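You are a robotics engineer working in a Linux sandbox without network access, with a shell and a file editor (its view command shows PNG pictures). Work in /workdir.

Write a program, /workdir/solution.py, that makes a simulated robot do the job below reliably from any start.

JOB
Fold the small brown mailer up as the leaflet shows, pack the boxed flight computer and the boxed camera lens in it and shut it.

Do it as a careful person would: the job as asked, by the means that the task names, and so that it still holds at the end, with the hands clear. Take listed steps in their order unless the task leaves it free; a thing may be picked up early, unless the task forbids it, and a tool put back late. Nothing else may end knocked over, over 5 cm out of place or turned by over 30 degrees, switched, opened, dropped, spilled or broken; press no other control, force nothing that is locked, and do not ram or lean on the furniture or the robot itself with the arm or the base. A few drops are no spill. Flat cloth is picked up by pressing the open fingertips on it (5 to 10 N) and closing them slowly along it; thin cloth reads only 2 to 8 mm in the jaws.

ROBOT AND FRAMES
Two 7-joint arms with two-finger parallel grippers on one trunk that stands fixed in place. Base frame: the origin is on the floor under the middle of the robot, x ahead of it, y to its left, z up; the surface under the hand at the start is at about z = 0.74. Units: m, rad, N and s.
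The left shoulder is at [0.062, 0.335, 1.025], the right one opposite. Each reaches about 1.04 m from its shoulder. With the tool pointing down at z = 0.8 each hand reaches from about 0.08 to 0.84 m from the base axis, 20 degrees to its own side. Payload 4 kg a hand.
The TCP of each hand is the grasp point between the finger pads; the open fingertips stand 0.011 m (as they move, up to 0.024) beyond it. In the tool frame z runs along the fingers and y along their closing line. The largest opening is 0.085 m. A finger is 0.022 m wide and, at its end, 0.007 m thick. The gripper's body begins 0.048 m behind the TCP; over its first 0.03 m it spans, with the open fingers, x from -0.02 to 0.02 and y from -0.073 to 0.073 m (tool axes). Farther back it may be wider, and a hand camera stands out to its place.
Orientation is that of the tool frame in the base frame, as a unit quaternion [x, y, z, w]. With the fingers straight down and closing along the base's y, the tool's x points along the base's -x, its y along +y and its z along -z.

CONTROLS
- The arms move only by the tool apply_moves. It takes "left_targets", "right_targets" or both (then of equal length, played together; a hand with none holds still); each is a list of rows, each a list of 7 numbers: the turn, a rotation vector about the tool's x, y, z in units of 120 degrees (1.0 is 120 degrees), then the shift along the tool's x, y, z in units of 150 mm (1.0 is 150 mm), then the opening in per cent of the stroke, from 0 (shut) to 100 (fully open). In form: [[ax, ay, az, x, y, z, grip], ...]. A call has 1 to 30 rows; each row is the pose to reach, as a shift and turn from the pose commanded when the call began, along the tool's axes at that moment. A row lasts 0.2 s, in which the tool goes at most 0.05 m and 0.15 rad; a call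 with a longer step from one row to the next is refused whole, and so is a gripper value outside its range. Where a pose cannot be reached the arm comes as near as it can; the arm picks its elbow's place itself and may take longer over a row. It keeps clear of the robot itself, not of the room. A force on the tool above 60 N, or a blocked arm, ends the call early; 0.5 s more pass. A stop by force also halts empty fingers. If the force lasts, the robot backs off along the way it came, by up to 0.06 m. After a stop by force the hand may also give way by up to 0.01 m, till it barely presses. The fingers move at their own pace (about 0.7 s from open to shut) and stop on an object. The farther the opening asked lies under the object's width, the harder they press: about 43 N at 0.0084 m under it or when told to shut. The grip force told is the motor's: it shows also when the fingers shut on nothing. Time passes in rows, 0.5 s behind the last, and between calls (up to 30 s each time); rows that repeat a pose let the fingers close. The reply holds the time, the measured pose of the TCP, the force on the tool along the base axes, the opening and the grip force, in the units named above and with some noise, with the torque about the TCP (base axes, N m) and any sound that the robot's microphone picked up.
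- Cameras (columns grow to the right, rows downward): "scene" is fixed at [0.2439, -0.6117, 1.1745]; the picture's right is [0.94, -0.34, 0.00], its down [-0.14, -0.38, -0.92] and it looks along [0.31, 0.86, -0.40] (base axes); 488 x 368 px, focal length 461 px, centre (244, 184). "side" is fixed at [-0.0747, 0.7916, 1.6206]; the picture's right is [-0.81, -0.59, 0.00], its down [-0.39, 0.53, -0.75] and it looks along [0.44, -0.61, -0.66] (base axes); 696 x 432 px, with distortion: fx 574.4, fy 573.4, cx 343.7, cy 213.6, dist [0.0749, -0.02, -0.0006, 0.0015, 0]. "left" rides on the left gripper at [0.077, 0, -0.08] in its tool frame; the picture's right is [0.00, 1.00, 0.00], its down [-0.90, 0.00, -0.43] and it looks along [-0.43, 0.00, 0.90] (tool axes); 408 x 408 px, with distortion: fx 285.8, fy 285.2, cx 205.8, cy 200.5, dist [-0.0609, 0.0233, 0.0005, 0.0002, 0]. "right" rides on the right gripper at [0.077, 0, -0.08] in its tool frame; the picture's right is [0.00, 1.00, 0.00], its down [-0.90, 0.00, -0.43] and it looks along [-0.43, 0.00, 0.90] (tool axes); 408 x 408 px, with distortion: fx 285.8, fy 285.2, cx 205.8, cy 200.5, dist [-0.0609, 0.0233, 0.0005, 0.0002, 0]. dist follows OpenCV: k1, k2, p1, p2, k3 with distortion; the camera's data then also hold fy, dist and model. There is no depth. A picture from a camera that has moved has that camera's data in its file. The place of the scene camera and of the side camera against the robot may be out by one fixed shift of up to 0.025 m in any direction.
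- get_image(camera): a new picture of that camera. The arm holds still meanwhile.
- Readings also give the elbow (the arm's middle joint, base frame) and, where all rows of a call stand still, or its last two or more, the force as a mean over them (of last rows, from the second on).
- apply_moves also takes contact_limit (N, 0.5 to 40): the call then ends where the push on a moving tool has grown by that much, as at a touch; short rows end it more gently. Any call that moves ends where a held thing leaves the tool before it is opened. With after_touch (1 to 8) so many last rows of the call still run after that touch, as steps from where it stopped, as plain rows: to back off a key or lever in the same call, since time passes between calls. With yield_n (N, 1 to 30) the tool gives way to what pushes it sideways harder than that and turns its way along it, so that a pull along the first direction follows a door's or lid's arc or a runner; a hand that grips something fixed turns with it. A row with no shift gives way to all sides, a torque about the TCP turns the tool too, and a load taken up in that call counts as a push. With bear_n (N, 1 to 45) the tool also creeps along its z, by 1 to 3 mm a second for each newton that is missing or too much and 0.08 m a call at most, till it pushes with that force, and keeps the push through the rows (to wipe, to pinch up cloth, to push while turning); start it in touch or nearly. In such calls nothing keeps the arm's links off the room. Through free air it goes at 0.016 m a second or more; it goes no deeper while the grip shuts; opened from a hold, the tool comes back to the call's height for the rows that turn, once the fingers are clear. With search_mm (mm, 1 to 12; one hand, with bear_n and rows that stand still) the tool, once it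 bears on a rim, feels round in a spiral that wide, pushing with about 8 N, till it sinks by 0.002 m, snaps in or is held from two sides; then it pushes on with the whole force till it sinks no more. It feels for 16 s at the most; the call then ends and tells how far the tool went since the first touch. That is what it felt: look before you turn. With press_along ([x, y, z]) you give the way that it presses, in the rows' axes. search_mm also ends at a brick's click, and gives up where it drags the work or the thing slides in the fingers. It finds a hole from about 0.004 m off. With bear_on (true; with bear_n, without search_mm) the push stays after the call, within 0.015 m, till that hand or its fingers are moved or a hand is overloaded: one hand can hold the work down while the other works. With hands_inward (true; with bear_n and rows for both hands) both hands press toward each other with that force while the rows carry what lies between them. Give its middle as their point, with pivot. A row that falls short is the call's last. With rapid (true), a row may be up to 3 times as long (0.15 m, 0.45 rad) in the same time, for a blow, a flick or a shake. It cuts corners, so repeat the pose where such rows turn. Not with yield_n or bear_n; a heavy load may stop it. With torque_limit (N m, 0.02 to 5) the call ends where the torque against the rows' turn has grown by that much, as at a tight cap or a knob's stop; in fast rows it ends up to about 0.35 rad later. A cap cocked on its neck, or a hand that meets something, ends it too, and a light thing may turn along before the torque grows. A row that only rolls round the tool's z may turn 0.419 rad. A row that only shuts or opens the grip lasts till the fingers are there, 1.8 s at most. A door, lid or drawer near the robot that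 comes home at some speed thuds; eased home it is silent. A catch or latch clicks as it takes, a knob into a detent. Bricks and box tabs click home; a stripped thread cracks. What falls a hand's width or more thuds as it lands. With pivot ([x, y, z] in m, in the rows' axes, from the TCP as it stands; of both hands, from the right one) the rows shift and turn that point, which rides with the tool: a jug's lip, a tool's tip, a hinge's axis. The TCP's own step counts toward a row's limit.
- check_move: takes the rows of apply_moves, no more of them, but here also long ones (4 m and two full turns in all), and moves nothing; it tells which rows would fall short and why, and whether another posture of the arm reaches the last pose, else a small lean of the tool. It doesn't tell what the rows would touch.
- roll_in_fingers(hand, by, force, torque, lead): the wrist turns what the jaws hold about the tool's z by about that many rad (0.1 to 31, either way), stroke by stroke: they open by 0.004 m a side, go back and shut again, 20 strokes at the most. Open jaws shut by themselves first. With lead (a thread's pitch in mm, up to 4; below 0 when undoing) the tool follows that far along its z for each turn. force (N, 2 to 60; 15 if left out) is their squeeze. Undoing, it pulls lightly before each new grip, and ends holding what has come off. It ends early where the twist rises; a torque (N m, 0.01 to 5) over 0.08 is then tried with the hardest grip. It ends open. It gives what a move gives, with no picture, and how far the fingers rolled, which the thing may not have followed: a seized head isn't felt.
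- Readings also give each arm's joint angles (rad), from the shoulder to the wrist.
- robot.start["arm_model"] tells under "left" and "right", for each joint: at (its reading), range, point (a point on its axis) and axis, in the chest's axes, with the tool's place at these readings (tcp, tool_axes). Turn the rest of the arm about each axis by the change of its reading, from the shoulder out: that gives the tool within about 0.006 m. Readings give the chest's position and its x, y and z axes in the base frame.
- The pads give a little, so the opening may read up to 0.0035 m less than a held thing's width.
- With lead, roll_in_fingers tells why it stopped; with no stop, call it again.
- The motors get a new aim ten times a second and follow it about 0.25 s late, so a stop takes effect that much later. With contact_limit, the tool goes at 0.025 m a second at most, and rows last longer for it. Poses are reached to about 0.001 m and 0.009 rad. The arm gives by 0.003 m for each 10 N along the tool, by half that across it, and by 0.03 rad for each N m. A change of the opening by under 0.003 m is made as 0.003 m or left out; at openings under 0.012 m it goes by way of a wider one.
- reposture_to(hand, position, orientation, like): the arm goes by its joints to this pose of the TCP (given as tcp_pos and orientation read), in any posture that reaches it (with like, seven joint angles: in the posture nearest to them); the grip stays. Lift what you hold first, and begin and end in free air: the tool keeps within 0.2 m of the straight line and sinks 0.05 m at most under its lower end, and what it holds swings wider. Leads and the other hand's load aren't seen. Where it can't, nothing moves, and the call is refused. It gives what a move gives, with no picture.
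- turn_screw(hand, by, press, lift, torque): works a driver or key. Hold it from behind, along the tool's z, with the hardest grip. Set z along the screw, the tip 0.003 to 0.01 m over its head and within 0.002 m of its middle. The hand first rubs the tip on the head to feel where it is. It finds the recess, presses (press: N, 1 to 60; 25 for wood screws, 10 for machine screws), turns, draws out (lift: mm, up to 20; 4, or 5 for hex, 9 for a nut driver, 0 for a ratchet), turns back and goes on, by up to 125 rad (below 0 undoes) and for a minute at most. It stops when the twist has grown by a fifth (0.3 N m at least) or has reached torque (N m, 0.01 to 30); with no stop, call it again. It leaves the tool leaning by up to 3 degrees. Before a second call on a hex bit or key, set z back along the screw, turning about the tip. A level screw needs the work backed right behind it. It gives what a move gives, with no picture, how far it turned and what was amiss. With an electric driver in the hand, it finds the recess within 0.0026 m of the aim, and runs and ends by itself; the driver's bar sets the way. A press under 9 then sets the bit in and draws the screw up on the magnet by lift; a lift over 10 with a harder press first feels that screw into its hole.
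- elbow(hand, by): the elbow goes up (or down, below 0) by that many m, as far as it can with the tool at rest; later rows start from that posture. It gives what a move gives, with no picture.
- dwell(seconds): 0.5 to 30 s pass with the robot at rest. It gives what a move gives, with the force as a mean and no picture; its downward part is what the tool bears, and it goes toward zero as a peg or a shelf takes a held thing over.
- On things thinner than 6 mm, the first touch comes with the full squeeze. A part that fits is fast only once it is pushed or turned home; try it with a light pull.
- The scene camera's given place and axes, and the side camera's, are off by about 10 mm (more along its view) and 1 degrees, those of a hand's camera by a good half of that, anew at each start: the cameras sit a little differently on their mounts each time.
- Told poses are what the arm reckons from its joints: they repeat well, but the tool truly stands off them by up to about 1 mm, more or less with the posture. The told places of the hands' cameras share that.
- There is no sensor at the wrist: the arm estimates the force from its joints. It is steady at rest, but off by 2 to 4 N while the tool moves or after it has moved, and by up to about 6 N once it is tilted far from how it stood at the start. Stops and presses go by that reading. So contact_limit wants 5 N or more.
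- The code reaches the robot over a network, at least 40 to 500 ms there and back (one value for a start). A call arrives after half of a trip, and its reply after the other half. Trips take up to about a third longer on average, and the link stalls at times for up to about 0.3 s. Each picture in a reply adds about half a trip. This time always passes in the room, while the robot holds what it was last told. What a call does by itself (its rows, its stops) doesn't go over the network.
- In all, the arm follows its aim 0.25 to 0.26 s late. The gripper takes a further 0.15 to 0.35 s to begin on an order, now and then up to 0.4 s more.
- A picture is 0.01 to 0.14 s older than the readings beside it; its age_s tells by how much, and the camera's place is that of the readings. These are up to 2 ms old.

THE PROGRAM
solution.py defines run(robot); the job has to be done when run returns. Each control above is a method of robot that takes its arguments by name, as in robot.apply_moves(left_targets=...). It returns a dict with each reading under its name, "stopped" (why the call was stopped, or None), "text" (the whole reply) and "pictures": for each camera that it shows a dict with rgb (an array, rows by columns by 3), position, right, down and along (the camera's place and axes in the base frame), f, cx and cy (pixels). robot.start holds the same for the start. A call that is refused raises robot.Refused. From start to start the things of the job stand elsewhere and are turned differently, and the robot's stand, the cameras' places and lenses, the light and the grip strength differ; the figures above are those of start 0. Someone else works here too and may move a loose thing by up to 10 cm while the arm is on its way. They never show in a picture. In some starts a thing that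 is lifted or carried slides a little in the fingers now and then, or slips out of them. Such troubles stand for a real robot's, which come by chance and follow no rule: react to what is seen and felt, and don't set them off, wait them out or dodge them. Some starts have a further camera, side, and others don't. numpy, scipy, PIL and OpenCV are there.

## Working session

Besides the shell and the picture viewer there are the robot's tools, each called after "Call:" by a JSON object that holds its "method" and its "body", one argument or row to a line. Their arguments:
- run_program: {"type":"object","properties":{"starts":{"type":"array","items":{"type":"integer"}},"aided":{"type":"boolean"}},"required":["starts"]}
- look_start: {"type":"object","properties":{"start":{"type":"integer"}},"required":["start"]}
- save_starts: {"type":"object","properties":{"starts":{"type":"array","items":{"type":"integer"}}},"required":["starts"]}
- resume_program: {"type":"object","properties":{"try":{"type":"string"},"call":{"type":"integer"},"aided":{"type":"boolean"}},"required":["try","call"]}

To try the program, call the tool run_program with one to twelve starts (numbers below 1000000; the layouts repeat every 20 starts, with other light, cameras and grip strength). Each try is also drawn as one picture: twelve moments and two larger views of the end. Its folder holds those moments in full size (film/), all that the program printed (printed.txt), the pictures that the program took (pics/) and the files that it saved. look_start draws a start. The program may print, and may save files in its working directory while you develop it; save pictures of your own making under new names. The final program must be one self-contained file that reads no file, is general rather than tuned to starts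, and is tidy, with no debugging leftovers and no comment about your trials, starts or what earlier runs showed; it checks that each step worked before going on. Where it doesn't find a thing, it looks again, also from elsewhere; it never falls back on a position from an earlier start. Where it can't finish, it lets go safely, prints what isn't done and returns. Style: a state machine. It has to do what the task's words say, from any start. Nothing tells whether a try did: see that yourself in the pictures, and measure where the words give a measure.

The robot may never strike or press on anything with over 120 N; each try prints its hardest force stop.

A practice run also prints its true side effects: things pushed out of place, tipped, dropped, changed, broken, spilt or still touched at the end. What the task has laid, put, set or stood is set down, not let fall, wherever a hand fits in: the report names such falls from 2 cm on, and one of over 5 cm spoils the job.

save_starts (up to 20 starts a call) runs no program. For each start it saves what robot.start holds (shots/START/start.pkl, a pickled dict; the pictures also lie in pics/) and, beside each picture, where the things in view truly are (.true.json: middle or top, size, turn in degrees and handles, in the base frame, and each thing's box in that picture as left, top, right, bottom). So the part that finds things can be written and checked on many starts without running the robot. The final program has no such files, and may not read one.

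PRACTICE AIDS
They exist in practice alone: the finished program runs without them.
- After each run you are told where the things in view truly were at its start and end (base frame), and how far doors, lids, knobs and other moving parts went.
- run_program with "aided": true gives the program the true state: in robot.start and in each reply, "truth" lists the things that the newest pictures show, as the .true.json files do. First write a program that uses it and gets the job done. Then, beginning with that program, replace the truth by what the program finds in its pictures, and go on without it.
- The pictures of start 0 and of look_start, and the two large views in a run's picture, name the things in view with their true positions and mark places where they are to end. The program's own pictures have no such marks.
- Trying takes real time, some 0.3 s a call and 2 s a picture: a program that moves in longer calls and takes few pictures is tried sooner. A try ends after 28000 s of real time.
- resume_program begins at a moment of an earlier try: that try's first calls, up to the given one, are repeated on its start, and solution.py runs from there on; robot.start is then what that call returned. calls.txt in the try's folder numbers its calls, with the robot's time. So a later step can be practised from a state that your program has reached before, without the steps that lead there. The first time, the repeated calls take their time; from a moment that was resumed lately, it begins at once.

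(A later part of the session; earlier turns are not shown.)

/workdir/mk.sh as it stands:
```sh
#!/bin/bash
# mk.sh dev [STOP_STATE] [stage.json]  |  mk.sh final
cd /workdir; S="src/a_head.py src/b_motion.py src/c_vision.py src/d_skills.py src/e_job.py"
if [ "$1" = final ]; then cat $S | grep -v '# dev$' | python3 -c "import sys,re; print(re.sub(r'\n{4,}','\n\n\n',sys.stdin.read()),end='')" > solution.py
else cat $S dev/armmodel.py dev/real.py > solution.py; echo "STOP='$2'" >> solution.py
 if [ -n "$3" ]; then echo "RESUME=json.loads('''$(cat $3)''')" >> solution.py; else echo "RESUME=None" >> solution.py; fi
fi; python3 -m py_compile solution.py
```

View /workdir/runs/045_start1/film.png

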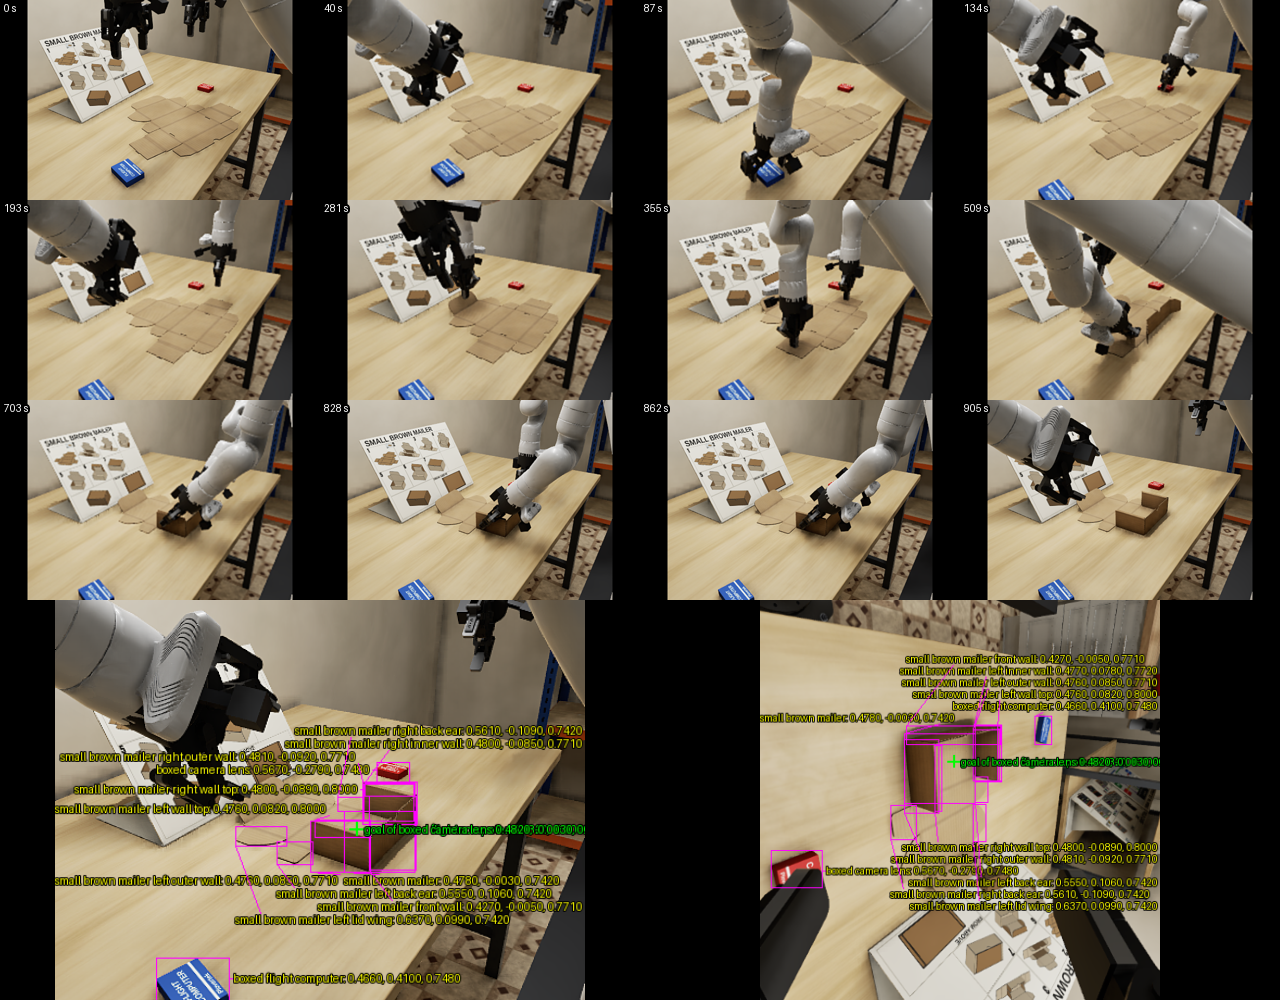

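```bash
cd /workdir; sed -i '54i\    def check_seat(s,p): pass' dev/stub.py; python3 dev/stub.py 17 2>&1 | tail -5 | cut -c1-400; ./mk.sh dev
```

```text
   before RIGHT_EARS {'left': (1.99, [1.1, 0.7, 0.5, 2.2, 2.4, -0.0, -0.0], [480.0, 81.0, 33.0, -180.0, -28.0, -0.0])}
   before PACK_COMPUTER {'right': (2.38, [1.6, 0.6, 0.9, 2.3, 2.0, 0.0, 0.3], [444.0, -84.0, 105.0, -180.0, -37.0, 0.0]), 'left': (2.38, [1.6, 0.6, 0.9, 2.3, 2.0, 0.0, 0.3], [444.0, 84.0, 105.0, -180.0, -37.0, -0.0])}
The mailer is folded, packed and shut.
17 700 [462.   0.   0.] blue[441. 348.]>[433. 410.] red[ 429. -317.]>[ 373. -350.] slide slide slide slide t 1010 calls 344 rep 22 pics 125 cpu 8
```

Call:
{"method": "run_program", "body": {
  "starts": [10,11,12,13,15,16,19,21,28,20],
  "aided": true
}}

```text
start 10: the program ran to its end; ended at 1370 s after 538 calls; force stops 0; side effects: none; picture: runs/046_start10/film.png
truly, at the start (base frame, m): small brown mailer middle [0.36, -0.072, 0.741], turned -85.0 degrees; boxed flight computer middle [0.393, 0.285, 0.748], turned 137.0 degrees; small brown mailer inside top [0.364, -0.072, 0.743], turned -85.0 degrees; boxed camera lens middle [0.403, -0.338, 0.748], turned -175.0 degrees; small brown mailer left lid wing middle [0.511, 0.04, 0.741], turned to 0.0 degrees (shut 90.0, open 0.0); small brown mailer left back ear middle [0.429, 0.042, 0.741], turned to 0.0 degrees (shut 90.0, open 0.0); small brown mailer left inner wall middle [0.343, 0.11, 0.741], turned to -0.0 degrees (shut 90.0, open 0.0); small brown mailer left wall top middle [0.346, 0.078, 0.741], turned to -0.0 degrees (shut 90.0, open 0.0); small brown mailer left outer wall middle [0.349, 0.045, 0.741], turned to -0.0 degrees (shut 90.0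, open 0.0); small brown mailer right inner wall middle [0.376, -0.254, 0.741], turned to -0.0 degrees (shut 90.0, open 0.0); small brown mailer lid middle [0.52, -0.058, 0.741], turned to -0.0 degrees (shut 90.0, open 0.0); small brown mailer tuck flap middle [0.595, -0.051, 0.741], turned to -0.0 degrees (shut 90.0, open 0.0); small brown mailer back wall middle [0.441, -0.065, 0.741], turned to -0.0 degrees (shut 90.0, open 0.0); small brown mailer right wall top middle [0.374, -0.223, 0.741], turned to -0.0 degrees (shut 90.0, open 0.0); small brown mailer right back ear middle [0.449, -0.172, 0.741], turned to 0.0 degrees (shut 90.0, open 0.0); mailer leaflet middle [0.745, -0.05, 0.873], turned -90.0 degrees
truly, at the end (base frame, m): small brown mailer middle [0.473, -0.004, 0.741], turned -88.0 degrees; boxed flight computer middle [0.478, -0.041, 0.751], turned 3.0 degrees; small brown mailer inside top [0.477, -0.004, 0.743], turned -88.0 degrees; boxed camera lens middle [0.477, 0.032, 0.751], turned 2.0 degrees; small brown mailer right wall top middle [0.476, -0.089, 0.8], turned to 91.6 degrees (shut 90.0, open 0.0); small brown mailer left wall top middle [0.47, 0.081, 0.8], turned to 91.3 degrees (shut 90.0, open 0.0); small brown mailer right front ear middle [0.446, -0.09, 0.77], turned to 89.4 degrees (shut 90.0, open 0.0); small brown mailer right outer wall middle [0.476, -0.092, 0.771], turned to 89.5 degrees (shut 90.0, open 0.0); small brown mailer right inner wall middle [0.476, -0.085, 0.772], turned to 87.7 degrees (shut 90.0, open 0.0); small brown mailer left outer wall middle [0.47, 0.085, 0.771], turned to 89.5 degrees (shut 90.0, open 0.0); small brown mailer right lid wing middle [0.477, -0.079, 0.777], turned to 96.1 degrees (shut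 90.0, open 0.0); small brown mailer left front ear middle [0.441, 0.08, 0.77], turned to 89.4 degrees (shut 90.0, open 0.0); small brown mailer right back ear middle [0.504, -0.088, 0.769], turned to 89.5 degrees (shut 90.0, open 0.0); small brown mailer left inner wall middle [0.47, 0.077, 0.772], turned to 88.0 degrees (shut 90.0, open 0.0); small brown mailer left lid wing middle [0.472, 0.072, 0.777], turned to 94.1 degrees (shut 90.0, open 0.0); small brown mailer left back ear middle [0.499, 0.082, 0.769], turned to 89.5 degrees (shut 90.0, open 0.0)
truly, parts that move: small brown mailer left lid wing turns from 90 (shut) to 0 (open) degrees: 0 at the start, 0 to 158.2 on the way, 94.1 at the end; small brown mailer left back ear turns from 90 (shut) to 0 (open) degrees: 0 at the start, -41.2 to 152.8 on the way, 89.5 at the end; small brown mailer left inner wall turns from 90 (shut) to 0 (open) degrees: -0 at the start, -0 to 127 on the way, 88 at the end; small brown mailer left wall top turns from 90 (shut) to 0 (open) degrees: -0 at the start, -0.2 to 94.9 on the way, 91.3 at the end; small brown mailer left outer wall turns from 90 (shut) to 0 (open) degrees: -0 at the start, -0.1 to 90.5 on the way, 89.5 at the end; small brown mailer right inner wall turns from 90 (shut) to 0 (open) degrees: -0 at the start, -0 to 127.7 on the way, 87.7 at the end; small brown mailer lid turns from 90 (shut) to 0 (open) degrees: -0 at the start, -2.7 to 91.5 on the way, 91.5 at the end; small brown mailer tuck flap turns from 90 (shut) to 0 (open) degrees: -0 at the start, -0 to 122.1 on the way, 88.1 at the end
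The mailer is folded, packed and shut.
end 1368.2 real 2345 cpu 94

start 11: the program ran to its end; ended at 1486 s after 569 calls; force stops 0; side effects: none; picture: runs/046_start11/film.png
truly, at the start (base frame, m): small brown mailer middle [0.375, 0.07, 0.741], turned -114.0 degrees; boxed flight computer middle [0.341, 0.371, 0.748], turned -45.0 degrees; small brown mailer inside top [0.379, 0.069, 0.743], turned -114.0 degrees; boxed camera lens middle [0.414, -0.258, 0.748], turned 119.0 degrees; small brown mailer left inner wall middle [0.45, 0.237, 0.741], turned to -0.0 degrees (shut 90.0, open 0.0); small brown mailer left wall top middle [0.437, 0.208, 0.741], turned to -0.0 degrees (shut 90.0, open 0.0); small brown mailer left outer wall middle [0.424, 0.178, 0.741], turned to -0.0 degrees (shut 90.0, open 0.0); small brown mailer right lid wing middle [0.481, -0.085, 0.741], turned to 0.0 degrees (shut 90.0, open 0.0); small brown mailer left back ear middle [0.492, 0.136, 0.741], turned to 0.0 degrees (shut 90.0, open 0.0); small brown mailer right back ear middle [0.403, -0.06, 0.741], turned to 0.0 degrees (shut 90.0, open 0.0); small brown mailer left front ear middle [0.347, 0.201, 0.741], turned to -0.0 degrees (shut 90.0, open 0.0); small brown mailer right wall top middle [0.313, -0.067, 0.741], turned to -0.0 degrees (shut 90.0, open 0.0); small brown mailer right outer wall middle [0.326, -0.037, 0.741], turned to -0.0 degrees (shut 90.0, open 0.0); small brown mailer right inner wall middle [0.3, -0.096, 0.741], turned to -0.0 degrees (shut 90.0, open 0.0); small brown mailer lid middle [0.521, 0.004, 0.741], turned to -0.0 degrees (shut 90.0, open 0.0); small brown mailer left lid wing middle [0.562, 0.094, 0.741],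 turned to 0.0 degrees (shut 90.0, open 0.0)
truly, at the end (base frame, m): small brown mailer middle [0.482, -0.006, 0.741], turned -90.0 degrees; boxed flight computer middle [0.485, -0.044, 0.751], turned -179.0 degrees; small brown mailer inside top [0.486, -0.006, 0.743], turned -90.0 degrees; boxed camera lens middle [0.485, 0.031, 0.751], turned 180.0 degrees; small brown mailer right wall top middle [0.482, -0.091, 0.8], turned to 91.8 degrees (shut 90.0, open 0.0); small brown mailer left wall top middle [0.482, 0.079, 0.801], turned to 88.2 degrees (shut 90.0, open 0.0); small brown mailer right front ear middle [0.452, -0.091, 0.77], turned to 89.4 degrees (shut 90.0, open 0.0); small brown mailer right outer wall middle [0.482, -0.094, 0.771], turned to 89.5 degrees (shut 90.0, open 0.0); small brown mailer right inner wall middle [0.482, -0.087, 0.772], turned to 87.5 degrees (shut 90.0, open 0.0); small brown mailer right lid wing middle [0.483, -0.08, 0.777], turned to 98.1 degrees (shut 90.0, open 0.0); small brown mailer left outer wall middle [0.482, 0.083, 0.771], turned to 89.5 degrees (shut 90.0, open 0.0); small brown mailer left front ear middle [0.452, 0.079, 0.77], turned to 89.4 degrees (shut 90.0, open 0.0); small brown mailer right back ear middle [0.51, -0.091, 0.769], turned to 89.5 degrees (shut 90.0, open 0.0); small brown mailer left inner wall middle [0.482, 0.076, 0.772], turned to 91.1 degrees (shut 90.0, open 0.0); small brown mailer left lid wing middle [0.483, 0.07, 0.777], turned to 94.0 degrees (shut 90.0, open 0.0); small brown mailer left back ear middle [0.51, 0.079, 0.769], turned to 89.5 degrees (shut 90.0, open 0.0)
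truly, parts that move: small brown mailer left inner wall turns from 90 (shut) to 0 (open) degrees: -0 at the start, -0 to 124.8 on the way, 91.1 at the end; small brown mailer left wall top turns from 90 (shut) to 0 (open) degrees: -0 at the start, -0.3 to 94.7 on the way, 88.2 at the end; small brown mailer left outer wall turns from 90 (shut) to 0 (open) degrees: -0 at the start, -0.1 to 90.5 on the way, 89.5 at the end; small brown mailer right lid wing turns from 90 (shut) to 0 (open) degrees: 0 at the start, 0 to 165.9 on the way, 98.1 at the end; small brown mailer left back ear turns from 90 (shut) to 0 (open) degrees: 0 at the start, -30.1 to 151.9 on the way, 89.5 at the end; small brown mailer right back ear turns from 90 (shut) to 0 (open) degrees: 0 at the start, -30.1 to 153.2 on the way, 89.5 at the end; small brown mailer left front ear turns from 90 (shut) to 0 (open) degrees: -0 at the start, -59.8 to 156.4 on the way, 89.4 at the end; small brown mailer right wall top turns from 90 (shut) to 0 (open) degrees: -0 at the start, -0.4 to 94.9 on the way, 91.8 at the end
Could not roll over the left wall: the left outer wall stands at 76 degrees.
The mailer is folded, packed and shut.
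end 1484.2 real 2509 cpu 109

start 12: the program ran to its end; ended at 1188 s after 517 calls; force stops 0; side effects: none; picture: runs/046_start12/film.png
truly, at the start (base frame, m): small brown mailer middle [0.435, -0.102, 0.741], turned -69.0 degrees; boxed flight computer middle [0.388, 0.336, 0.748], turned -19.0 degrees; small brown mailer inside top [0.439, -0.1, 0.743], turned -69.0 degrees; boxed camera lens middle [0.399, -0.338, 0.748], turned 54.0 degrees; small brown mailer right inner wall middle [0.502, -0.272, 0.741], turned to -0.0 degrees (shut 90.0, open 0.0); small brown mailer right wall top middle [0.49, -0.242, 0.741], turned to -0.0 degrees (shut 90.0, open 0.0); small brown mailer left lid wing middle [0.549, 0.048, 0.741], turned to 0.0 degrees (shut 90.0, open 0.0); small brown mailer right outer wall middle [0.478, -0.212, 0.741], turned to -0.0 degrees (shut 90.0, open 0.0); small brown mailer left back ear middle [0.47, 0.027, 0.741], turned to 0.0 degrees (shut 90.0, open 0.0); small brown mailer right back ear middle [0.549, -0.173, 0.741], turned to 0.0 degrees (shut 90.0, open 0.0); small brown mailer right front ear middle [0.4, -0.231, 0.741], turned to -0.0 degrees (shut 90.0, open 0.0); small brown mailer lid middle [0.585, -0.043, 0.741], turned to -0.0 degrees (shut 90.0, open 0.0); small brown mailer tuck flap middle [0.655, -0.016, 0.741], turned to -0.0 degrees (shut 90.0, open 0.0); small brown mailer left wall top middle [0.38, 0.039, 0.741], turned to -0.0 degrees (shut 90.0, open 0.0); small brown mailer back wall middle [0.511, -0.072, 0.741], turned to -0.0 degrees (shut 90.0, open 0.0); small brown mailer left outer wall middle [0.392, 0.008, 0.741], turned to -0.0 degrees (shut 90.0, open 0.0)
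truly, at the end (base frame, m): small brown mailer middle [0.476, 0.008, 0.741], turned -86.0 degrees; boxed flight computer middle [0.482, -0.027, 0.751], turned -176.0 degrees; small brown mailer inside top [0.48, 0.008, 0.743], turned -86.0 degrees; boxed camera lens middle [0.478, 0.047, 0.751], turned -176.0 degrees; small brown mailer left wall top middle [0.47, 0.093, 0.8], turned to 90.6 degrees (shut 90.0, open 0.0); small brown mailer right wall top middle [0.482, -0.077, 0.8], turned to 91.0 degrees (shut 90.0, open 0.0); small brown mailer left outer wall middle [0.47, 0.096, 0.771], turned to 89.5 degrees (shut 90.0, open 0.0); small brown mailer left front ear middle [0.441, 0.09, 0.77], turned to 89.4 degrees (shut 90.0, open 0.0); small brown mailer left inner wall middle [0.47, 0.089, 0.772], turned to 88.7 degrees (shut 90.0, open 0.0); small brown mailer left lid wing middle [0.472, 0.083, 0.777], turned to 94.7 degrees (shut 90.0, open 0.0); small brown mailer left back ear middle [0.499, 0.095, 0.769], turned to 89.5 degrees (shut 90.0, open 0.0); small brown mailer right front ear middle [0.453, -0.079, 0.77], turned to 89.4 degrees (shut 90.0, open 0.0); small brown mailer right outer wall middle [0.482, -0.081, 0.771], turned to 89.5 degrees (shut 90.0, open 0.0); small brown mailer right inner wall middle [0.482, -0.074, 0.772], turned to 88.3 degrees (shut 90.0, open 0.0); small brown mailer right lid wing middle [0.483, -0.068, 0.777], turned to 92.6 degrees (shut 90.0, open 0.0); small brown mailer right back ear middle [0.51, -0.075, 0.769], turned to 89.5 degrees (shut 90.0, open 0.0)
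truly, parts that move: small brown mailer right inner wall turns from 90 (shut) to 0 (open) degrees: -0 at the start, -0.8 to 129.8 on the way, 88.3 at the end; small brown mailer right wall top turns from 90 (shut) to 0 (open) degrees: -0 at the start, -0.7 to 94.9 on the way, 91 at the end; small brown mailer left lid wing turns from 90 (shut) to 0 (open) degrees: 0 at the start, 0 to 160.6 on the way, 94.7 at the end; small brown mailer right outer wall turns from 90 (shut) to 0 (open) degrees: -0 at the start, -0.3 to 90.5 on the way, 89.5 at the end; small brown mailer left back ear turns from 90 (shut) to 0 (open) degrees: 0 at the start, -34.4 to 148.8 on the way, 89.5 at the end; small brown mailer right back ear turns from 90 (shut) to 0 (open) degrees: 0 at the start, -34.4 to 152.6 on the way, 89.5 at the end; small brown mailer right front ear turns from 90 (shut) to 0 (open) degrees: -0 at the start, -56.5 to 156.6 on the way, 89.4 at the end; small brown mailer lid turns from 90 (shut) to 0 (open) degrees: -0 at the start, -2.2 to 91.5 on the way, 91.5 at the end
The mailer is folded, packed and shut.
end 1187.5 real 2144 cpu 99

start 13: the program ran to its end; ended at 1316 s after 573 calls; force stops 0; side effects: none; picture: runs/046_start13/film.png
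truly, at the start (base frame, m): small brown mailer middle [0.393, -0.057, 0.741], turned -129.0 degrees; boxed flight computer middle [0.432, 0.293, 0.748], turned 56.0 degrees; small brown mailer inside top [0.396, -0.059, 0.743], turned -129.0 degrees; boxed camera lens middle [0.381, -0.291, 0.748], turned -77.0 degrees; small brown mailer right lid wing middle [0.456, -0.234, 0.741], turned to 0.0 degrees (shut 90.0, open 0.0); small brown mailer tuck flap middle [0.576, -0.205, 0.741], turned to -0.0 degrees (shut 90.0, open 0.0); small brown mailer lid middle [0.517, -0.158, 0.741], turned to -0.0 degrees (shut 90.0, open 0.0); small brown mailer right back ear middle [0.387, -0.19, 0.741], turned to 0.0 degrees (shut 90.0, open 0.0); small brown mailer back wall middle [0.456, -0.108, 0.741], turned to -0.0 degrees (shut 90.0, open 0.0); small brown mailer left lid wing middle [0.579, -0.081, 0.741], turned to 0.0 degrees (shut 90.0, open 0.0); small brown mailer left front ear middle [0.398, 0.077, 0.741], turned to -0.0 degrees (shut 90.0, open 0.0); small brown mailer left inner wall middle [0.507, 0.085, 0.741], turned to -0.0 degrees (shut 90.0, open 0.0); small brown mailer left wall top middle [0.487, 0.061, 0.741], turned to -0.0 degrees (shut 90.0, open 0.0); small brown mailer left outer wall middle [0.467, 0.035, 0.741], turned to -0.0 degrees (shut 90.0, open 0.0); small brown mailer right outer wall middle [0.318, -0.149, 0.741], turned to -0.0 degrees (shut 90.0, open 0.0); small brown mailer right wall top middle [0.298, -0.174, 0.741], turned to -0.0 degrees (shut 90.0, open 0.0)
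truly, at the end (base frame, m): small brown mailer middle [0.479, -0.001, 0.741], turned -89.0 degrees; boxed flight computer middle [0.483, -0.037, 0.751], turned -179.0 degrees; small brown mailer inside top [0.483, -0.001, 0.743], turned -89.0 degrees; boxed camera lens middle [0.481, 0.039, 0.751], turned 1.0 degrees; small brown mailer right wall top middle [0.481, -0.087, 0.8], turned to 91.7 degrees (shut 90.0, open 0.0); small brown mailer left wall top middle [0.478, 0.084, 0.8], turned to 91.8 degrees (shut 90.0, open 0.0); small brown mailer right front ear middle [0.451, -0.087, 0.77], turned to 89.4 degrees (shut 90.0, open 0.0); small brown mailer right outer wall middle [0.481, -0.09, 0.771], turned to 89.5 degrees (shut 90.0, open 0.0); small brown mailer left outer wall middle [0.478, 0.087, 0.771], turned to 89.5 degrees (shut 90.0, open 0.0); small brown mailer left front ear middle [0.449, 0.083, 0.77], turned to 89.4 degrees (shut 90.0, open 0.0); small brown mailer right inner wall middle [0.481, -0.083, 0.772], turned to 87.6 degrees (shut 90.0, open 0.0); small brown mailer right lid wing middle [0.482, -0.076, 0.777], turned to 96.4 degrees (shut 90.0, open 0.0); small brown mailer left inner wall middle [0.478, 0.08, 0.772], turned to 87.5 degrees (shut 90.0, open 0.0); small brown mailer left lid wing middle [0.479, 0.074, 0.777], turned to 93.0 degrees (shut 90.0, open 0.0); small brown mailer right back ear middle [0.509, -0.086, 0.769], turned to 89.5 degrees (shut 90.0, open 0.0); small brown mailer left back ear middle [0.506, 0.084, 0.769], turned to 89.5 degrees (shut 90.0, open 0.0)
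truly, parts that move: small brown mailer right lid wing turns from 90 (shut) to 0 (open) degrees: 0 at the start, 0 to 162.8 on the way, 96.4 at the end; small brown mailer tuck flap turns from 90 (shut) to 0 (open) degrees: -0 at the start, -0 to 122.4 on the way, 88.1 at the end; small brown mailer lid turns from 90 (shut) to 0 (open) degrees: -0 at the start, -2.6 to 91.5 on the way, 91.5 at the end; small brown mailer right back ear turns from 90 (shut) to 0 (open) degrees: 0 at the start, -37.6 to 148.3 on the way, 89.5 at the end; small brown mailer back wall turns from 90 (shut) to 0 (open) degrees: -0 at the start, -0.1 to 150.8 on the way, 91.2 at the end; small brown mailer left lid wing turns from 90 (shut) to 0 (open) degrees: 0 at the start, 0 to 157.4 on the way, 93 at the end; small brown mailer left front ear turns from 90 (shut) to 0 (open) degrees: -0 at the start, -53.4 to 154.9 on the way, 89.4 at the end; small brown mailer left inner wall turns from 90 (shut) to 0 (open) degrees: -0 at the start, -0 to 123.3 on the way, 87.5 at the end
The mailer is folded, packed and shut.
end 1315.3 real 2308 cpu 103

start 15: the program ran to its end; ended at 1241 s after 519 calls; force stops 0; side effects: none; picture: runs/046_start15/film.png
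truly, at the start (base frame, m): small brown mailer middle [0.327, 0.04, 0.741], turned -106.0 degrees; boxed flight computer middle [0.346, 0.398, 0.748], turned -104.0 degrees; small brown mailer inside top [0.331, 0.039, 0.743], turned -106.0 degrees; boxed camera lens middle [0.43, -0.235, 0.748], turned 119.0 degrees; small brown mailer right lid wing middle [0.455, -0.099, 0.741], turned to 0.0 degrees (shut 90.0, open 0.0); small brown mailer right back ear middle [0.374, -0.085, 0.741], turned to 0.0 degrees (shut 90.0, open 0.0); small brown mailer lid middle [0.482, -0.004, 0.741], turned to -0.0 degrees (shut 90.0, open 0.0); small brown mailer back wall middle [0.405, 0.018, 0.741], turned to -0.0 degrees (shut 90.0, open 0.0); small brown mailer tuck flap middle [0.554, -0.025, 0.741], turned to -0.0 degrees (shut 90.0, open 0.0); small brown mailer left inner wall middle [0.377, 0.216, 0.741], turned to -0.0 degrees (shut 90.0, open 0.0); small brown mailer right outer wall middle [0.295, -0.074, 0.741], turned to -0.0 degrees (shut 90.0, open 0.0); small brown mailer left wall top middle [0.369, 0.185, 0.741], turned to -0.0 degrees (shut 90.0, open 0.0); small brown mailer right wall top middle [0.286, -0.105, 0.741], turned to -0.0 degrees (shut 90.0, open 0.0); small brown mailer left back ear middle [0.433, 0.121, 0.741], turned to 0.0 degrees (shut 90.0, open 0.0); small brown mailer left outer wall middle [0.36, 0.153, 0.741], turned to -0.0 degrees (shut 90.0, open 0.0); small brown mailer right inner wall middle [0.277, -0.136, 0.741], turned to -0.0 degrees (shut 90.0, open 0.0)
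truly, at the end (base frame, m): small brown mailer middle [0.479, 0.002, 0.741], turned -87.0 degrees; boxed flight computer middle [0.485, -0.034, 0.751], turned 4.0 degrees; small brown mailer inside top [0.483, 0.002, 0.743], turned -87.0 degrees; boxed camera lens middle [0.482, 0.041, 0.751], turned -176.0 degrees; small brown mailer left wall top middle [0.474, 0.087, 0.8], turned to 91.5 degrees (shut 90.0, open 0.0); small brown mailer right wall top middle [0.484, -0.083, 0.8], turned to 91.4 degrees (shut 90.0, open 0.0); small brown mailer left outer wall middle [0.474, 0.09, 0.771], turned to 89.5 degrees (shut 90.0, open 0.0); small brown mailer left front ear middle [0.445, 0.085, 0.77], turned to 89.4 degrees (shut 90.0, open 0.0); small brown mailer right front ear middle [0.454, -0.085, 0.77], turned to 89.4 degrees (shut 90.0, open 0.0); small brown mailer right outer wall middle [0.484, -0.087, 0.771], turned to 89.5 degrees (shut 90.0, open 0.0); small brown mailer left inner wall middle [0.475, 0.083, 0.772], turned to 87.8 degrees (shut 90.0, open 0.0); small brown mailer left lid wing middle [0.476, 0.078, 0.777], turned to 93.2 degrees (shut 90.0, open 0.0); small brown mailer left back ear middle [0.503, 0.088, 0.769], turned to 89.5 degrees (shut 90.0, open 0.0); small brown mailer right inner wall middle [0.483, -0.079, 0.772], turned to 87.9 degrees (shut 90.0, open 0.0); small brown mailer right lid wing middle [0.484, -0.073, 0.777], turned to 96.1 degrees (shut 90.0, open 0.0); small brown mailer right back ear middle [0.512, -0.082, 0.769], turned to 89.5 degrees (shut 90.0, open 0.0)
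truly, parts that move: small brown mailer right lid wing turns from 90 (shut) to 0 (open) degrees: 0 at the start, 0 to 161.6 on the way, 96.1 at the end; small brown mailer right back ear turns from 90 (shut) to 0 (open) degrees: 0 at the start, -32.7 to 150.3 on the way, 89.5 at the end; small brown mailer lid turns from 90 (shut) to 0 (open) degrees: -0 at the start, -2.3 to 91.5 on the way, 91.5 at the end; small brown mailer back wall turns from 90 (shut) to 0 (open) degrees: -0 at the start, -0.1 to 149.5 on the way, 91.2 at the end; small brown mailer tuck flap turns from 90 (shut) to 0 (open) degrees: -0 at the start, -0 to 122.1 on the way, 88.1 at the end; small brown mailer left inner wall turns from 90 (shut) to 0 (open) degrees: -0 at the start, -0 to 124.7 on the way, 87.8 at the end; small brown mailer right outer wall turns from 90 (shut) to 0 (open) degrees: -0 at the start, -1.5 to 90.5 on the way, 89.5 at the end; small brown mailer left wall top turns from 90 (shut) to 0 (open) degrees: -0 at the start, -0.2 to 95.4 on the way, 91.5 at the end
The mailer is folded, packed and shut.
end 1240.5 real 2228 cpu 100

start 16: the program ran to its end; ended at 1346 s after 538 calls; force stops 0; side effects: none; picture: runs/046_start16/film.png
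truly, at the start (base frame, m): small brown mailer middle [0.48, -0.014, 0.741], turned -76.0 degrees; boxed flight computer middle [0.443, 0.302, 0.748], turned -9.0 degrees; small brown mailer inside top [0.484, -0.013, 0.743], turned -76.0 degrees; boxed camera lens middle [0.444, -0.312, 0.748], turned -154.0 degrees; small brown mailer left inner wall middle [0.437, 0.164, 0.741], turned to -0.0 degrees (shut 90.0, open 0.0); small brown mailer left back ear middle [0.532, 0.11, 0.741], turned to 0.0 degrees (shut 90.0, open 0.0); small brown mailer left wall top middle [0.445, 0.133, 0.741], turned to -0.0 degrees (shut 90.0, open 0.0); small brown mailer left outer wall middle [0.452, 0.101, 0.741], turned to -0.0 degrees (shut 90.0, open 0.0); small brown mailer left lid wing middle [0.613, 0.12, 0.741], turned to 0.0 degrees (shut 90.0, open 0.0); small brown mailer right front ear middle [0.428, -0.137, 0.741], turned to -0.0 degrees (shut 90.0, open 0.0); small brown mailer right outer wall middle [0.508, -0.128, 0.741], turned to -0.0 degrees (shut 90.0, open 0.0); small brown mailer right wall top middle [0.515, -0.16, 0.741], turned to -0.0 degrees (shut 90.0, open 0.0); small brown mailer right inner wall middle [0.523, -0.191, 0.741], turned to -0.0 degrees (shut 90.0, open 0.0); small brown mailer left front ear middle [0.377, 0.072, 0.741], turned to -0.0 degrees (shut 90.0, open 0.0); small brown mailer back wall middle [0.559, 0.006, 0.741], turned to -0.0 degrees (shut 90.0, open 0.0); small brown mailer front wall middle [0.402, -0.032, 0.741], turned to 0.0 degrees (shut 90.0, open 0.0)
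truly, at the end (base frame, m): small brown mailer middle [0.479, -0.001, 0.741], turned -88.0 degrees; boxed flight computer middle [0.484, -0.036, 0.751], turned -178.0 degrees; small brown mailer inside top [0.483, -0.001, 0.743], turned -88.0 degrees; boxed camera lens middle [0.482, 0.038, 0.751], turned 3.0 degrees; small brown mailer right wall top middle [0.482, -0.086, 0.8], turned to 91.1 degrees (shut 90.0, open 0.0); small brown mailer left wall top middle [0.476, 0.084, 0.8], turned to 91.5 degrees (shut 90.0, open 0.0); small brown mailer right front ear middle [0.453, -0.087, 0.77], turned to 89.4 degrees (shut 90.0, open 0.0); small brown mailer left outer wall middle [0.476, 0.088, 0.771], turned to 89.5 degrees (shut 90.0, open 0.0); small brown mailer right outer wall middle [0.482, -0.089, 0.771], turned to 89.5 degrees (shut 90.0, open 0.0); small brown mailer left front ear middle [0.447, 0.083, 0.77], turned to 89.4 degrees (shut 90.0, open 0.0); small brown mailer right inner wall middle [0.482, -0.082, 0.772], turned to 88.2 degrees (shut 90.0, open 0.0); small brown mailer left inner wall middle [0.476, 0.08, 0.772], turned to 87.8 degrees (shut 90.0, open 0.0); small brown mailer left lid wing middle [0.478, 0.075, 0.777], turned to 94.1 degrees (shut 90.0, open 0.0); small brown mailer right lid wing middle [0.483, -0.076, 0.777], turned to 95.1 degrees (shut 90.0, open 0.0); small brown mailer left back ear middle [0.504, 0.085, 0.769], turned to 89.5 degrees (shut 90.0, open 0.0); small brown mailer right back ear middle [0.511, -0.085, 0.769], turned to 89.5 degrees (shut 90.0, open 0.0)
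truly, parts that move: small brown mailer left inner wall turns from 90 (shut) to 0 (open) degrees: -0 at the start, -0 to 125.6 on the way, 87.8 at the end; small brown mailer left back ear turns from 90 (shut) to 0 (open) degrees: 0 at the start, -36 to 149.9 on the way, 89.5 at the end; small brown mailer left wall top turns from 90 (shut) to 0 (open) degrees: -0 at the start, -0.2 to 95 on the way, 91.5 at the end; small brown mailer left outer wall turns from 90 (shut) to 0 (open) degrees: -0 at the start, -0.1 to 90.5 on the way, 89.5 at the end; small brown mailer left lid wing turns from 90 (shut) to 0 (open) degrees: 0 at the start, 0 to 159.6 on the way, 94.1 at the end; small brown mailer right front ear turns from 90 (shut) to 0 (open) degrees: -0 at the start, -58.6 to 157.4 on the way, 89.4 at the end; small brown mailer right outer wall turns from 90 (shut) to 0 (open) degrees: -0 at the start, -0.2 to 90.5 on the way, 89.5 at the end; small brown mailer right wall top turns from 90 (shut) to 0 (open) degrees: -0 at the start, -0.2 to 94.9 on the way, 91.1 at the end
The mailer is folded, packed and shut.
end 1344.7 real 2333 cpu 97

start 19: the program ran to its end; ended at 1231 s after 524 calls; force stops 0; side effects: none; picture: runs/046_start19/film.png
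truly, at the start (base frame, m): small brown mailer middle [0.359, -0.085, 0.741], turned -111.0 degrees; boxed flight computer middle [0.392, 0.202, 0.748], turned 27.0 degrees; small brown mailer inside top [0.363, -0.086, 0.743], turned -111.0 degrees; boxed camera lens middle [0.413, -0.429, 0.748], turned -62.0 degrees; small brown mailer left outer wall middle [0.401, 0.026, 0.741], turned to -0.0 degrees (shut 90.0, open 0.0); small brown mailer left wall top middle [0.413, 0.056, 0.741], turned to -0.0 degrees (shut 90.0, open 0.0); small brown mailer left front ear middle [0.323, 0.044, 0.741], turned to -0.0 degrees (shut 90.0, open 0.0); small brown mailer left inner wall middle [0.424, 0.086, 0.741], turned to -0.0 degrees (shut 90.0, open 0.0); small brown mailer left back ear middle [0.472, -0.013, 0.741], turned to 0.0 degrees (shut 90.0, open 0.0); small brown mailer right lid wing middle [0.475, -0.234, 0.741], turned to 0.0 degrees (shut 90.0, open 0.0); small brown mailer front wall middle [0.284, -0.056, 0.741], turned to 0.0 degrees (shut 90.0, open 0.0); small brown mailer back wall middle [0.435, -0.114, 0.741], turned to -0.0 degrees (shut 90.0, open 0.0); small brown mailer right back ear middle [0.396, -0.213, 0.741], turned to 0.0 degrees (shut 90.0, open 0.0); small brown mailer left lid wing middle [0.544, -0.05, 0.741], turned to 0.0 degrees (shut 90.0, open 0.0); small brown mailer right inner wall middle [0.294, -0.256, 0.741], turned to -0.0 degrees (shut 90.0, open 0.0); small brown mailer tuck flap middle [0.58, -0.168, 0.741], turned to -0.0 degrees (shut 90.0, open 0.0)
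truly, at the end (base frame, m): small brown mailer middle [0.477, 0.006, 0.741], turned -89.0 degrees; boxed flight computer middle [0.479, -0.029, 0.751], turned 180.0 degrees; small brown mailer inside top [0.481, 0.006, 0.743], turned -89.0 degrees; boxed camera lens middle [0.481, 0.046, 0.751], turned 1.0 degrees; small brown mailer left wall top middle [0.476, 0.091, 0.8], turned to 91.7 degrees (shut 90.0, open 0.0); small brown mailer right wall top middle [0.478, -0.079, 0.8], turned to 91.5 degrees (shut 90.0, open 0.0); small brown mailer left outer wall middle [0.475, 0.094, 0.771], turned to 89.5 degrees (shut 90.0, open 0.0); small brown mailer left front ear middle [0.446, 0.091, 0.77], turned to 89.4 degrees (shut 90.0, open 0.0); small brown mailer left inner wall middle [0.476, 0.087, 0.772], turned to 87.6 degrees (shut 90.0, open 0.0); small brown mailer left lid wing middle [0.477, 0.082, 0.777], turned to 93.2 degrees (shut 90.0, open 0.0); small brown mailer left back ear middle [0.504, 0.091, 0.769], turned to 89.5 degrees (shut 90.0, open 0.0); small brown mailer right outer wall middle [0.478, -0.083, 0.771], turned to 89.5 degrees (shut 90.0, open 0.0); small brown mailer right inner wall middle [0.477, -0.076, 0.772], turned to 87.8 degrees (shut 90.0, open 0.0); small brown mailer right lid wing middle [0.479, -0.069, 0.777], turned to 96.5 degrees (shut 90.0, open 0.0); small brown mailer right back ear middle [0.506, -0.079, 0.769], turned to 89.5 degrees (shut 90.0, open 0.0); small brown mailer lid middle [0.477, 0.006, 0.798], turned to 91.5 degrees (shut 90.0, open 0.0)
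truly, parts that move: small brown mailer left outer wall turns from 90 (shut) to 0 (open) degrees: -0 at the start, -0.1 to 90.5 on the way, 89.5 at the end; small brown mailer left wall top turns from 90 (shut) to 0 (open) degrees: -0 at the start, -0.2 to 95.1 on the way, 91.7 at the end; small brown mailer left front ear turns from 90 (shut) to 0 (open) degrees: -0 at the start, -58.6 to 151.1 on the way, 89.4 at the end; small brown mailer left inner wall turns from 90 (shut) to 0 (open) degrees: -0 at the start, -0 to 127.4 on the way, 87.6 at the end; small brown mailer left back ear turns from 90 (shut) to 0 (open) degrees: 0 at the start, -35.5 to 148.8 on the way, 89.5 at the end; small brown mailer right lid wing turns from 90 (shut) to 0 (open) degrees: 0 at the start, 0 to 162.5 on the way, 96.5 at the end; small brown mailer front wall turns from 90 (shut) to 0 (open) degrees: 0 at the start, 0 to 155 on the way, 89.2 at the end; small brown mailer back wall turns from 90 (shut) to 0 (open) degrees: -0 at the start, -0.1 to 150.2 on the way, 91.2 at the end
The mailer is folded, packed and shut.
end 1231.0 real 2214 cpu 95

start 21: the program ran to its end; ended at 1274 s after 524 calls; force stops 0; side effects: none; picture: runs/046_start21/film.png
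truly, at the start (base frame, m): small brown mailer middle [0.432, 0.025, 0.741], turned -107.0 degrees; boxed flight computer middle [0.457, 0.313, 0.748], turned -16.0 degrees; small brown mailer inside top [0.436, 0.024, 0.743], turned -107.0 degrees; boxed camera lens middle [0.521, -0.278, 0.748], turned -4.0 degrees; small brown mailer right lid wing middle [0.557, -0.116, 0.741], turned to 0.0 degrees (shut 90.0, open 0.0); small brown mailer right back ear middle [0.477, -0.101, 0.741], turned to 0.0 degrees (shut 90.0, open 0.0); small brown mailer right wall top middle [0.388, -0.12, 0.741], turned to -0.0 degrees (shut 90.0, open 0.0); small brown mailer right inner wall middle [0.379, -0.15, 0.741], turned to -0.0 degrees (shut 90.0, open 0.0); small brown mailer right outer wall middle [0.398, -0.088, 0.741], turned to -0.0 degrees (shut 90.0, open 0.0); small brown mailer lid middle [0.586, -0.022, 0.741], turned to -0.0 degrees (shut 90.0, open 0.0); small brown mailer back wall middle [0.51, 0.001, 0.741], turned to -0.0 degrees (shut 90.0, open 0.0); small brown mailer left inner wall middle [0.486, 0.2, 0.741], turned to -0.0 degrees (shut 90.0, open 0.0); small brown mailer tuck flap middle [0.658, -0.044, 0.741], turned to -0.0 degrees (shut 90.0, open 0.0); small brown mailer left wall top middle [0.476, 0.169, 0.741], turned to -0.0 degrees (shut 90.0, open 0.0); small brown mailer left outer wall middle [0.467, 0.138, 0.741], turned to -0.0 degrees (shut 90.0, open 0.0); small brown mailer right front ear middle [0.325, -0.055, 0.741], turned to -0.0 degrees (shut 90.0, open 0.0)
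truly, at the end (base frame, m): small brown mailer middle [0.475, -0.001, 0.741], turned -88.0 degrees; boxed flight computer middle [0.477, -0.034, 0.751], turned 3.0 degrees; small brown mailer inside top [0.479, -0.001, 0.743], turned -88.0 degrees; boxed camera lens middle [0.475, 0.038, 0.751], turned 4.0 degrees; small brown mailer left wall top middle [0.472, 0.084, 0.8], turned to 91.6 degrees (shut 90.0, open 0.0); small brown mailer right wall top middle [0.478, -0.086, 0.8], turned to 91.3 degrees (shut 90.0, open 0.0); small brown mailer left outer wall middle [0.471, 0.088, 0.771], turned to 89.5 degrees (shut 90.0, open 0.0); small brown mailer right front ear middle [0.449, -0.087, 0.77], turned to 89.4 degrees (shut 90.0, open 0.0); small brown mailer right outer wall middle [0.478, -0.089, 0.771], turned to 89.5 degrees (shut 90.0, open 0.0); small brown mailer left front ear middle [0.442, 0.083, 0.77], turned to 89.4 degrees (shut 90.0, open 0.0); small brown mailer left inner wall middle [0.472, 0.081, 0.772], turned to 87.7 degrees (shut 90.0, open 0.0); small brown mailer right inner wall middle [0.478, -0.082, 0.772], turned to 88.0 degrees (shut 90.0, open 0.0); small brown mailer left lid wing middle [0.473, 0.074, 0.777], turned to 96.4 degrees (shut 90.0, open 0.0); small brown mailer right lid wing middle [0.479, -0.075, 0.777], turned to 96.4 degrees (shut 90.0, open 0.0); small brown mailer left back ear middle [0.5, 0.085, 0.769], turned to 89.5 degrees (shut 90.0, open 0.0); small brown mailer right back ear middle [0.507, -0.085, 0.769], turned to 89.5 degrees (shut 90.0, open 0.0)
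truly, parts that move: small brown mailer right lid wing turns from 90 (shut) to 0 (open) degrees: 0 at the start, 0 to 164.9 on the way, 96.4 at the end; small brown mailer right back ear turns from 90 (shut) to 0 (open) degrees: 0 at the start, -35.1 to 152.2 on the way, 89.5 at the end; small brown mailer right wall top turns from 90 (shut) to 0 (open) degrees: -0 at the start, -0.6 to 94.9 on the way, 91.3 at the end; small brown mailer right inner wall turns from 90 (shut) to 0 (open) degrees: -0 at the start, -0.7 to 127.1 on the way, 88 at the end; small brown mailer right outer wall turns from 90 (shut) to 0 (open) degrees: -0 at the start, -0.5 to 90.5 on the way, 89.5 at the end; small brown mailer lid turns from 90 (shut) to 0 (open) degrees: -0 at the start, -2.4 to 91.5 on the way, 91.5 at the end; small brown mailer back wall turns from 90 (shut) to 0 (open) degrees: -0 at the start, -0.1 to 150.1 on the way, 91.2 at the end; small brown mailer left inner wall turns from 90 (shut) to 0 (open) degrees: -0 at the start, -0 to 124.1 on the way, 87.7 at the end
The mailer is folded, packed and shut.
end 1272.6 real 2222 cpu 94

start 28: the program ran to its end; ended at 1338 s after 538 calls; force stops 0; side effects: none; picture: runs/046_start28/film.png
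truly, at the start (base frame, m): small brown mailer middle [0.364, -0.143, 0.741], turned -63.0 degrees; boxed flight computer middle [0.379, 0.234, 0.748], turned -86.0 degrees; small brown mailer inside top [0.368, -0.142, 0.743], turned -63.0 degrees; boxed camera lens middle [0.386, -0.402, 0.748], turned 172.0 degrees; small brown mailer left lid wing middle [0.463, 0.017, 0.741], turned to 0.0 degrees (shut 90.0, open 0.0); small brown mailer left back ear middle [0.387, -0.012, 0.741], turned to 0.0 degrees (shut 90.0, open 0.0); small brown mailer lid middle [0.508, -0.071, 0.741], turned to -0.0 degrees (shut 90.0, open 0.0); small brown mailer tuck flap middle [0.575, -0.037, 0.741], turned to -0.0 degrees (shut 90.0, open 0.0); small brown mailer right inner wall middle [0.447, -0.306, 0.741], turned to -0.0 degrees (shut 90.0, open 0.0); small brown mailer back wall middle [0.437, -0.107, 0.741], turned to -0.0 degrees (shut 90.0, open 0.0); small brown mailer right wall top middle [0.433, -0.278, 0.741], turned to -0.0 degrees (shut 90.0, open 0.0); small brown mailer left outer wall middle [0.311, -0.038, 0.741], turned to -0.0 degrees (shut 90.0, open 0.0); small brown mailer left wall top middle [0.296, -0.009, 0.741], turned to -0.0 degrees (shut 90.0, open 0.0); small brown mailer left inner wall middle [0.282, 0.02, 0.741], turned to -0.0 degrees (shut 90.0, open 0.0); small brown mailer right outer wall middle [0.418, -0.249, 0.741], turned to -0.0 degrees (shut 90.0, open 0.0); small brown mailer right front ear middle [0.342, -0.275, 0.741], turned to -0.0 degrees (shut 90.0, open 0.0)
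truly, at the end (base frame, m): small brown mailer middle [0.476, 0.004, 0.741], turned -86.0 degrees; boxed flight computer middle [0.483, -0.031, 0.751], turned -175.0 degrees; small brown mailer inside top [0.48, 0.004, 0.743], turned -86.0 degrees; boxed camera lens middle [0.476, 0.044, 0.751], turned 5.0 degrees; small brown mailer left wall top middle [0.469, 0.088, 0.8], turned to 91.5 degrees (shut 90.0, open 0.0); small brown mailer right wall top middle [0.482, -0.081, 0.8], turned to 91.5 degrees (shut 90.0, open 0.0); small brown mailer left outer wall middle [0.469, 0.092, 0.771], turned to 89.5 degrees (shut 90.0, open 0.0); small brown mailer left front ear middle [0.44, 0.086, 0.77], turned to 89.4 degrees (shut 90.0, open 0.0); small brown mailer left inner wall middle [0.469, 0.085, 0.772], turned to 87.8 degrees (shut 90.0, open 0.0); small brown mailer left lid wing middle [0.471, 0.079, 0.777], turned to 93.2 degrees (shut 90.0, open 0.0); small brown mailer right front ear middle [0.453, -0.084, 0.77], turned to 89.4 degrees (shut 90.0, open 0.0); small brown mailer left back ear middle [0.497, 0.091, 0.769], turned to 89.5 degrees (shut 90.0, open 0.0); small brown mailer right outer wall middle [0.483, -0.085, 0.771], turned to 89.5 degrees (shut 90.0, open 0.0); small brown mailer right inner wall middle [0.482, -0.078, 0.772], turned to 87.8 degrees (shut 90.0, open 0.0); small brown mailer right lid wing middle [0.483, -0.072, 0.777], turned to 93.9 degrees (shut 90.0, open 0.0); small brown mailer right back ear middle [0.511, -0.079, 0.769], turned to 89.5 degrees (shut 90.0, open 0.0)
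truly, parts that move: small brown mailer left lid wing turns from 90 (shut) to 0 (open) degrees: 0 at the start, 0 to 157.6 on the way, 93.2 at the end; small brown mailer left back ear turns from 90 (shut) to 0 (open) degrees: 0 at the start, -34.2 to 148.3 on the way, 89.5 at the end; small brown mailer lid turns from 90 (shut) to 0 (open) degrees: -0 at the start, -2.3 to 91.5 on the way, 91.5 at the end; small brown mailer tuck flap turns from 90 (shut) to 0 (open) degrees: -0 at the start, -0 to 121.1 on the way, 88.1 at the end; small brown mailer right inner wall turns from 90 (shut) to 0 (open) degrees: -0 at the start, -0 to 127.5 on the way, 87.8 at the end; small brown mailer back wall turns from 90 (shut) to 0 (open) degrees: -0 at the start, -0.1 to 149.9 on the way, 91.2 at the end; small brown mailer right wall top turns from 90 (shut) to 0 (open) degrees: -0 at the start, -0.3 to 94.9 on the way, 91.5 at the end; small brown mailer left outer wall turns from 90 (shut) to 0 (open) degrees: -0 at the start, -0.1 to 90.5 on the way, 89.5 at the end
The mailer is folded, packed and shut.
end 1336.5 real 2373 cpu 98

start 20: the program ran to its end; ended at 1235 s after 522 calls; force stops 0; side effects: none; picture: runs/046_start20/film.png
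truly, at the start (base frame, m): small brown mailer middle [0.451, 0.124, 0.741], turned -78.0 degrees; boxed flight computer middle [0.529, 0.378, 0.748], turned 101.0 degrees; small brown mailer inside top [0.455, 0.125, 0.743], turned -78.0 degrees; boxed camera lens middle [0.509, -0.201, 0.748], turned -108.0 degrees; small brown mailer left inner wall middle [0.415, 0.303, 0.741], turned to -0.0 degrees (shut 90.0, open 0.0); small brown mailer right inner wall middle [0.488, -0.055, 0.741], turned to -0.0 degrees (shut 90.0, open 0.0); small brown mailer left wall top middle [0.421, 0.272, 0.741], turned to -0.0 degrees (shut 90.0, open 0.0); small brown mailer left back ear middle [0.508, 0.245, 0.741], turned to 0.0 degrees (shut 90.0, open 0.0); small brown mailer right wall top middle [0.481, -0.023, 0.741], turned to -0.0 degrees (shut 90.0, open 0.0); small brown mailer left outer wall middle [0.428, 0.24, 0.741], turned to -0.0 degrees (shut 90.0, open 0.0); small brown mailer right outer wall middle [0.475, 0.009, 0.741], turned to -0.0 degrees (shut 90.0, open 0.0); small brown mailer left lid wing middle [0.589, 0.253, 0.741], turned to 0.0 degrees (shut 90.0, open 0.0); small brown mailer right front ear middle [0.395, 0.003, 0.741], turned to -0.0 degrees (shut 90.0, open 0.0); small brown mailer right back ear middle [0.551, 0.035, 0.741], turned to 0.0 degrees (shut 90.0, open 0.0); small brown mailer left front ear middle [0.352, 0.214, 0.741], turned to -0.0 degrees (shut 90.0, open 0.0); small brown mailer back wall middle [0.531, 0.141, 0.741], turned to -0.0 degrees (shut 90.0, open 0.0)
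truly, at the end (base frame, m): small brown mailer middle [0.48, -0.002, 0.741], turned -87.0 degrees; boxed flight computer middle [0.484, -0.038, 0.751], turned 3.0 degrees; small brown mailer inside top [0.484, -0.001, 0.743], turned -87.0 degrees; boxed camera lens middle [0.483, 0.038, 0.751], turned 2.0 degrees; small brown mailer right wall top middle [0.484, -0.087, 0.8], turned to 91.8 degrees (shut 90.0, open 0.0); small brown mailer left wall top middle [0.476, 0.084, 0.8], turned to 91.9 degrees (shut 90.0, open 0.0); small brown mailer right front ear middle [0.455, -0.088, 0.77], turned to 89.4 degrees (shut 90.0, open 0.0); small brown mailer right outer wall middle [0.484, -0.09, 0.771], turned to 89.5 degrees (shut 90.0, open 0.0); small brown mailer left outer wall middle [0.476, 0.087, 0.771], turned to 89.5 degrees (shut 90.0, open 0.0); small brown mailer left front ear middle [0.447, 0.082, 0.77], turned to 89.4 degrees (shut 90.0, open 0.0); small brown mailer right inner wall middle [0.484, -0.083, 0.772], turned to 87.5 degrees (shut 90.0, open 0.0); small brown mailer right lid wing middle [0.485, -0.076, 0.777], turned to 96.0 degrees (shut 90.0, open 0.0); small brown mailer left inner wall middle [0.476, 0.08, 0.772], turned to 87.4 degrees (shut 90.0, open 0.0); small brown mailer left lid wing middle [0.478, 0.073, 0.777], turned to 95.7 degrees (shut 90.0, open 0.0); small brown mailer left back ear middle [0.504, 0.085, 0.769], turned to 89.5 degrees (shut 90.0, open 0.0); small brown mailer right back ear middle [0.512, -0.085, 0.769], turned to 89.5 degrees (shut 90.0, open 0.0)
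truly, parts that move: small brown mailer left inner wall turns from 90 (shut) to 0 (open) degrees: -0 at the start, -0 to 125.7 on the way, 87.4 at the end; small brown mailer right inner wall turns from 90 (shut) to 0 (open) degrees: -0 at the start, -0.7 to 126 on the way, 87.5 at the end; small brown mailer left wall top turns from 90 (shut) to 0 (open) degrees: -0 at the start, -0.2 to 95 on the way, 91.9 at the end; small brown mailer left back ear turns from 90 (shut) to 0 (open) degrees: 0 at the start, -40.3 to 150.1 on the way, 89.5 at the end; small brown mailer right wall top turns from 90 (shut) to 0 (open) degrees: -0 at the start, -0.6 to 95 on the way, 91.8 at the end; small brown mailer left outer wall turns from 90 (shut) to 0 (open) degrees: -0 at the start, -0.1 to 90.5 on the way, 89.5 at the end; small brown mailer right outer wall turns from 90 (shut) to 0 (open) degrees: -0 at the start, -0.1 to 90.5 on the way, 89.5 at the end; small brown mailer left lid wing turns from 90 (shut) to 0 (open) degrees: 0 at the start, 0 to 161.6 on the way, 95.7 at the end
The mailer is folded, packed and shut.
end 1234.5 real 2192 cpu 95
```

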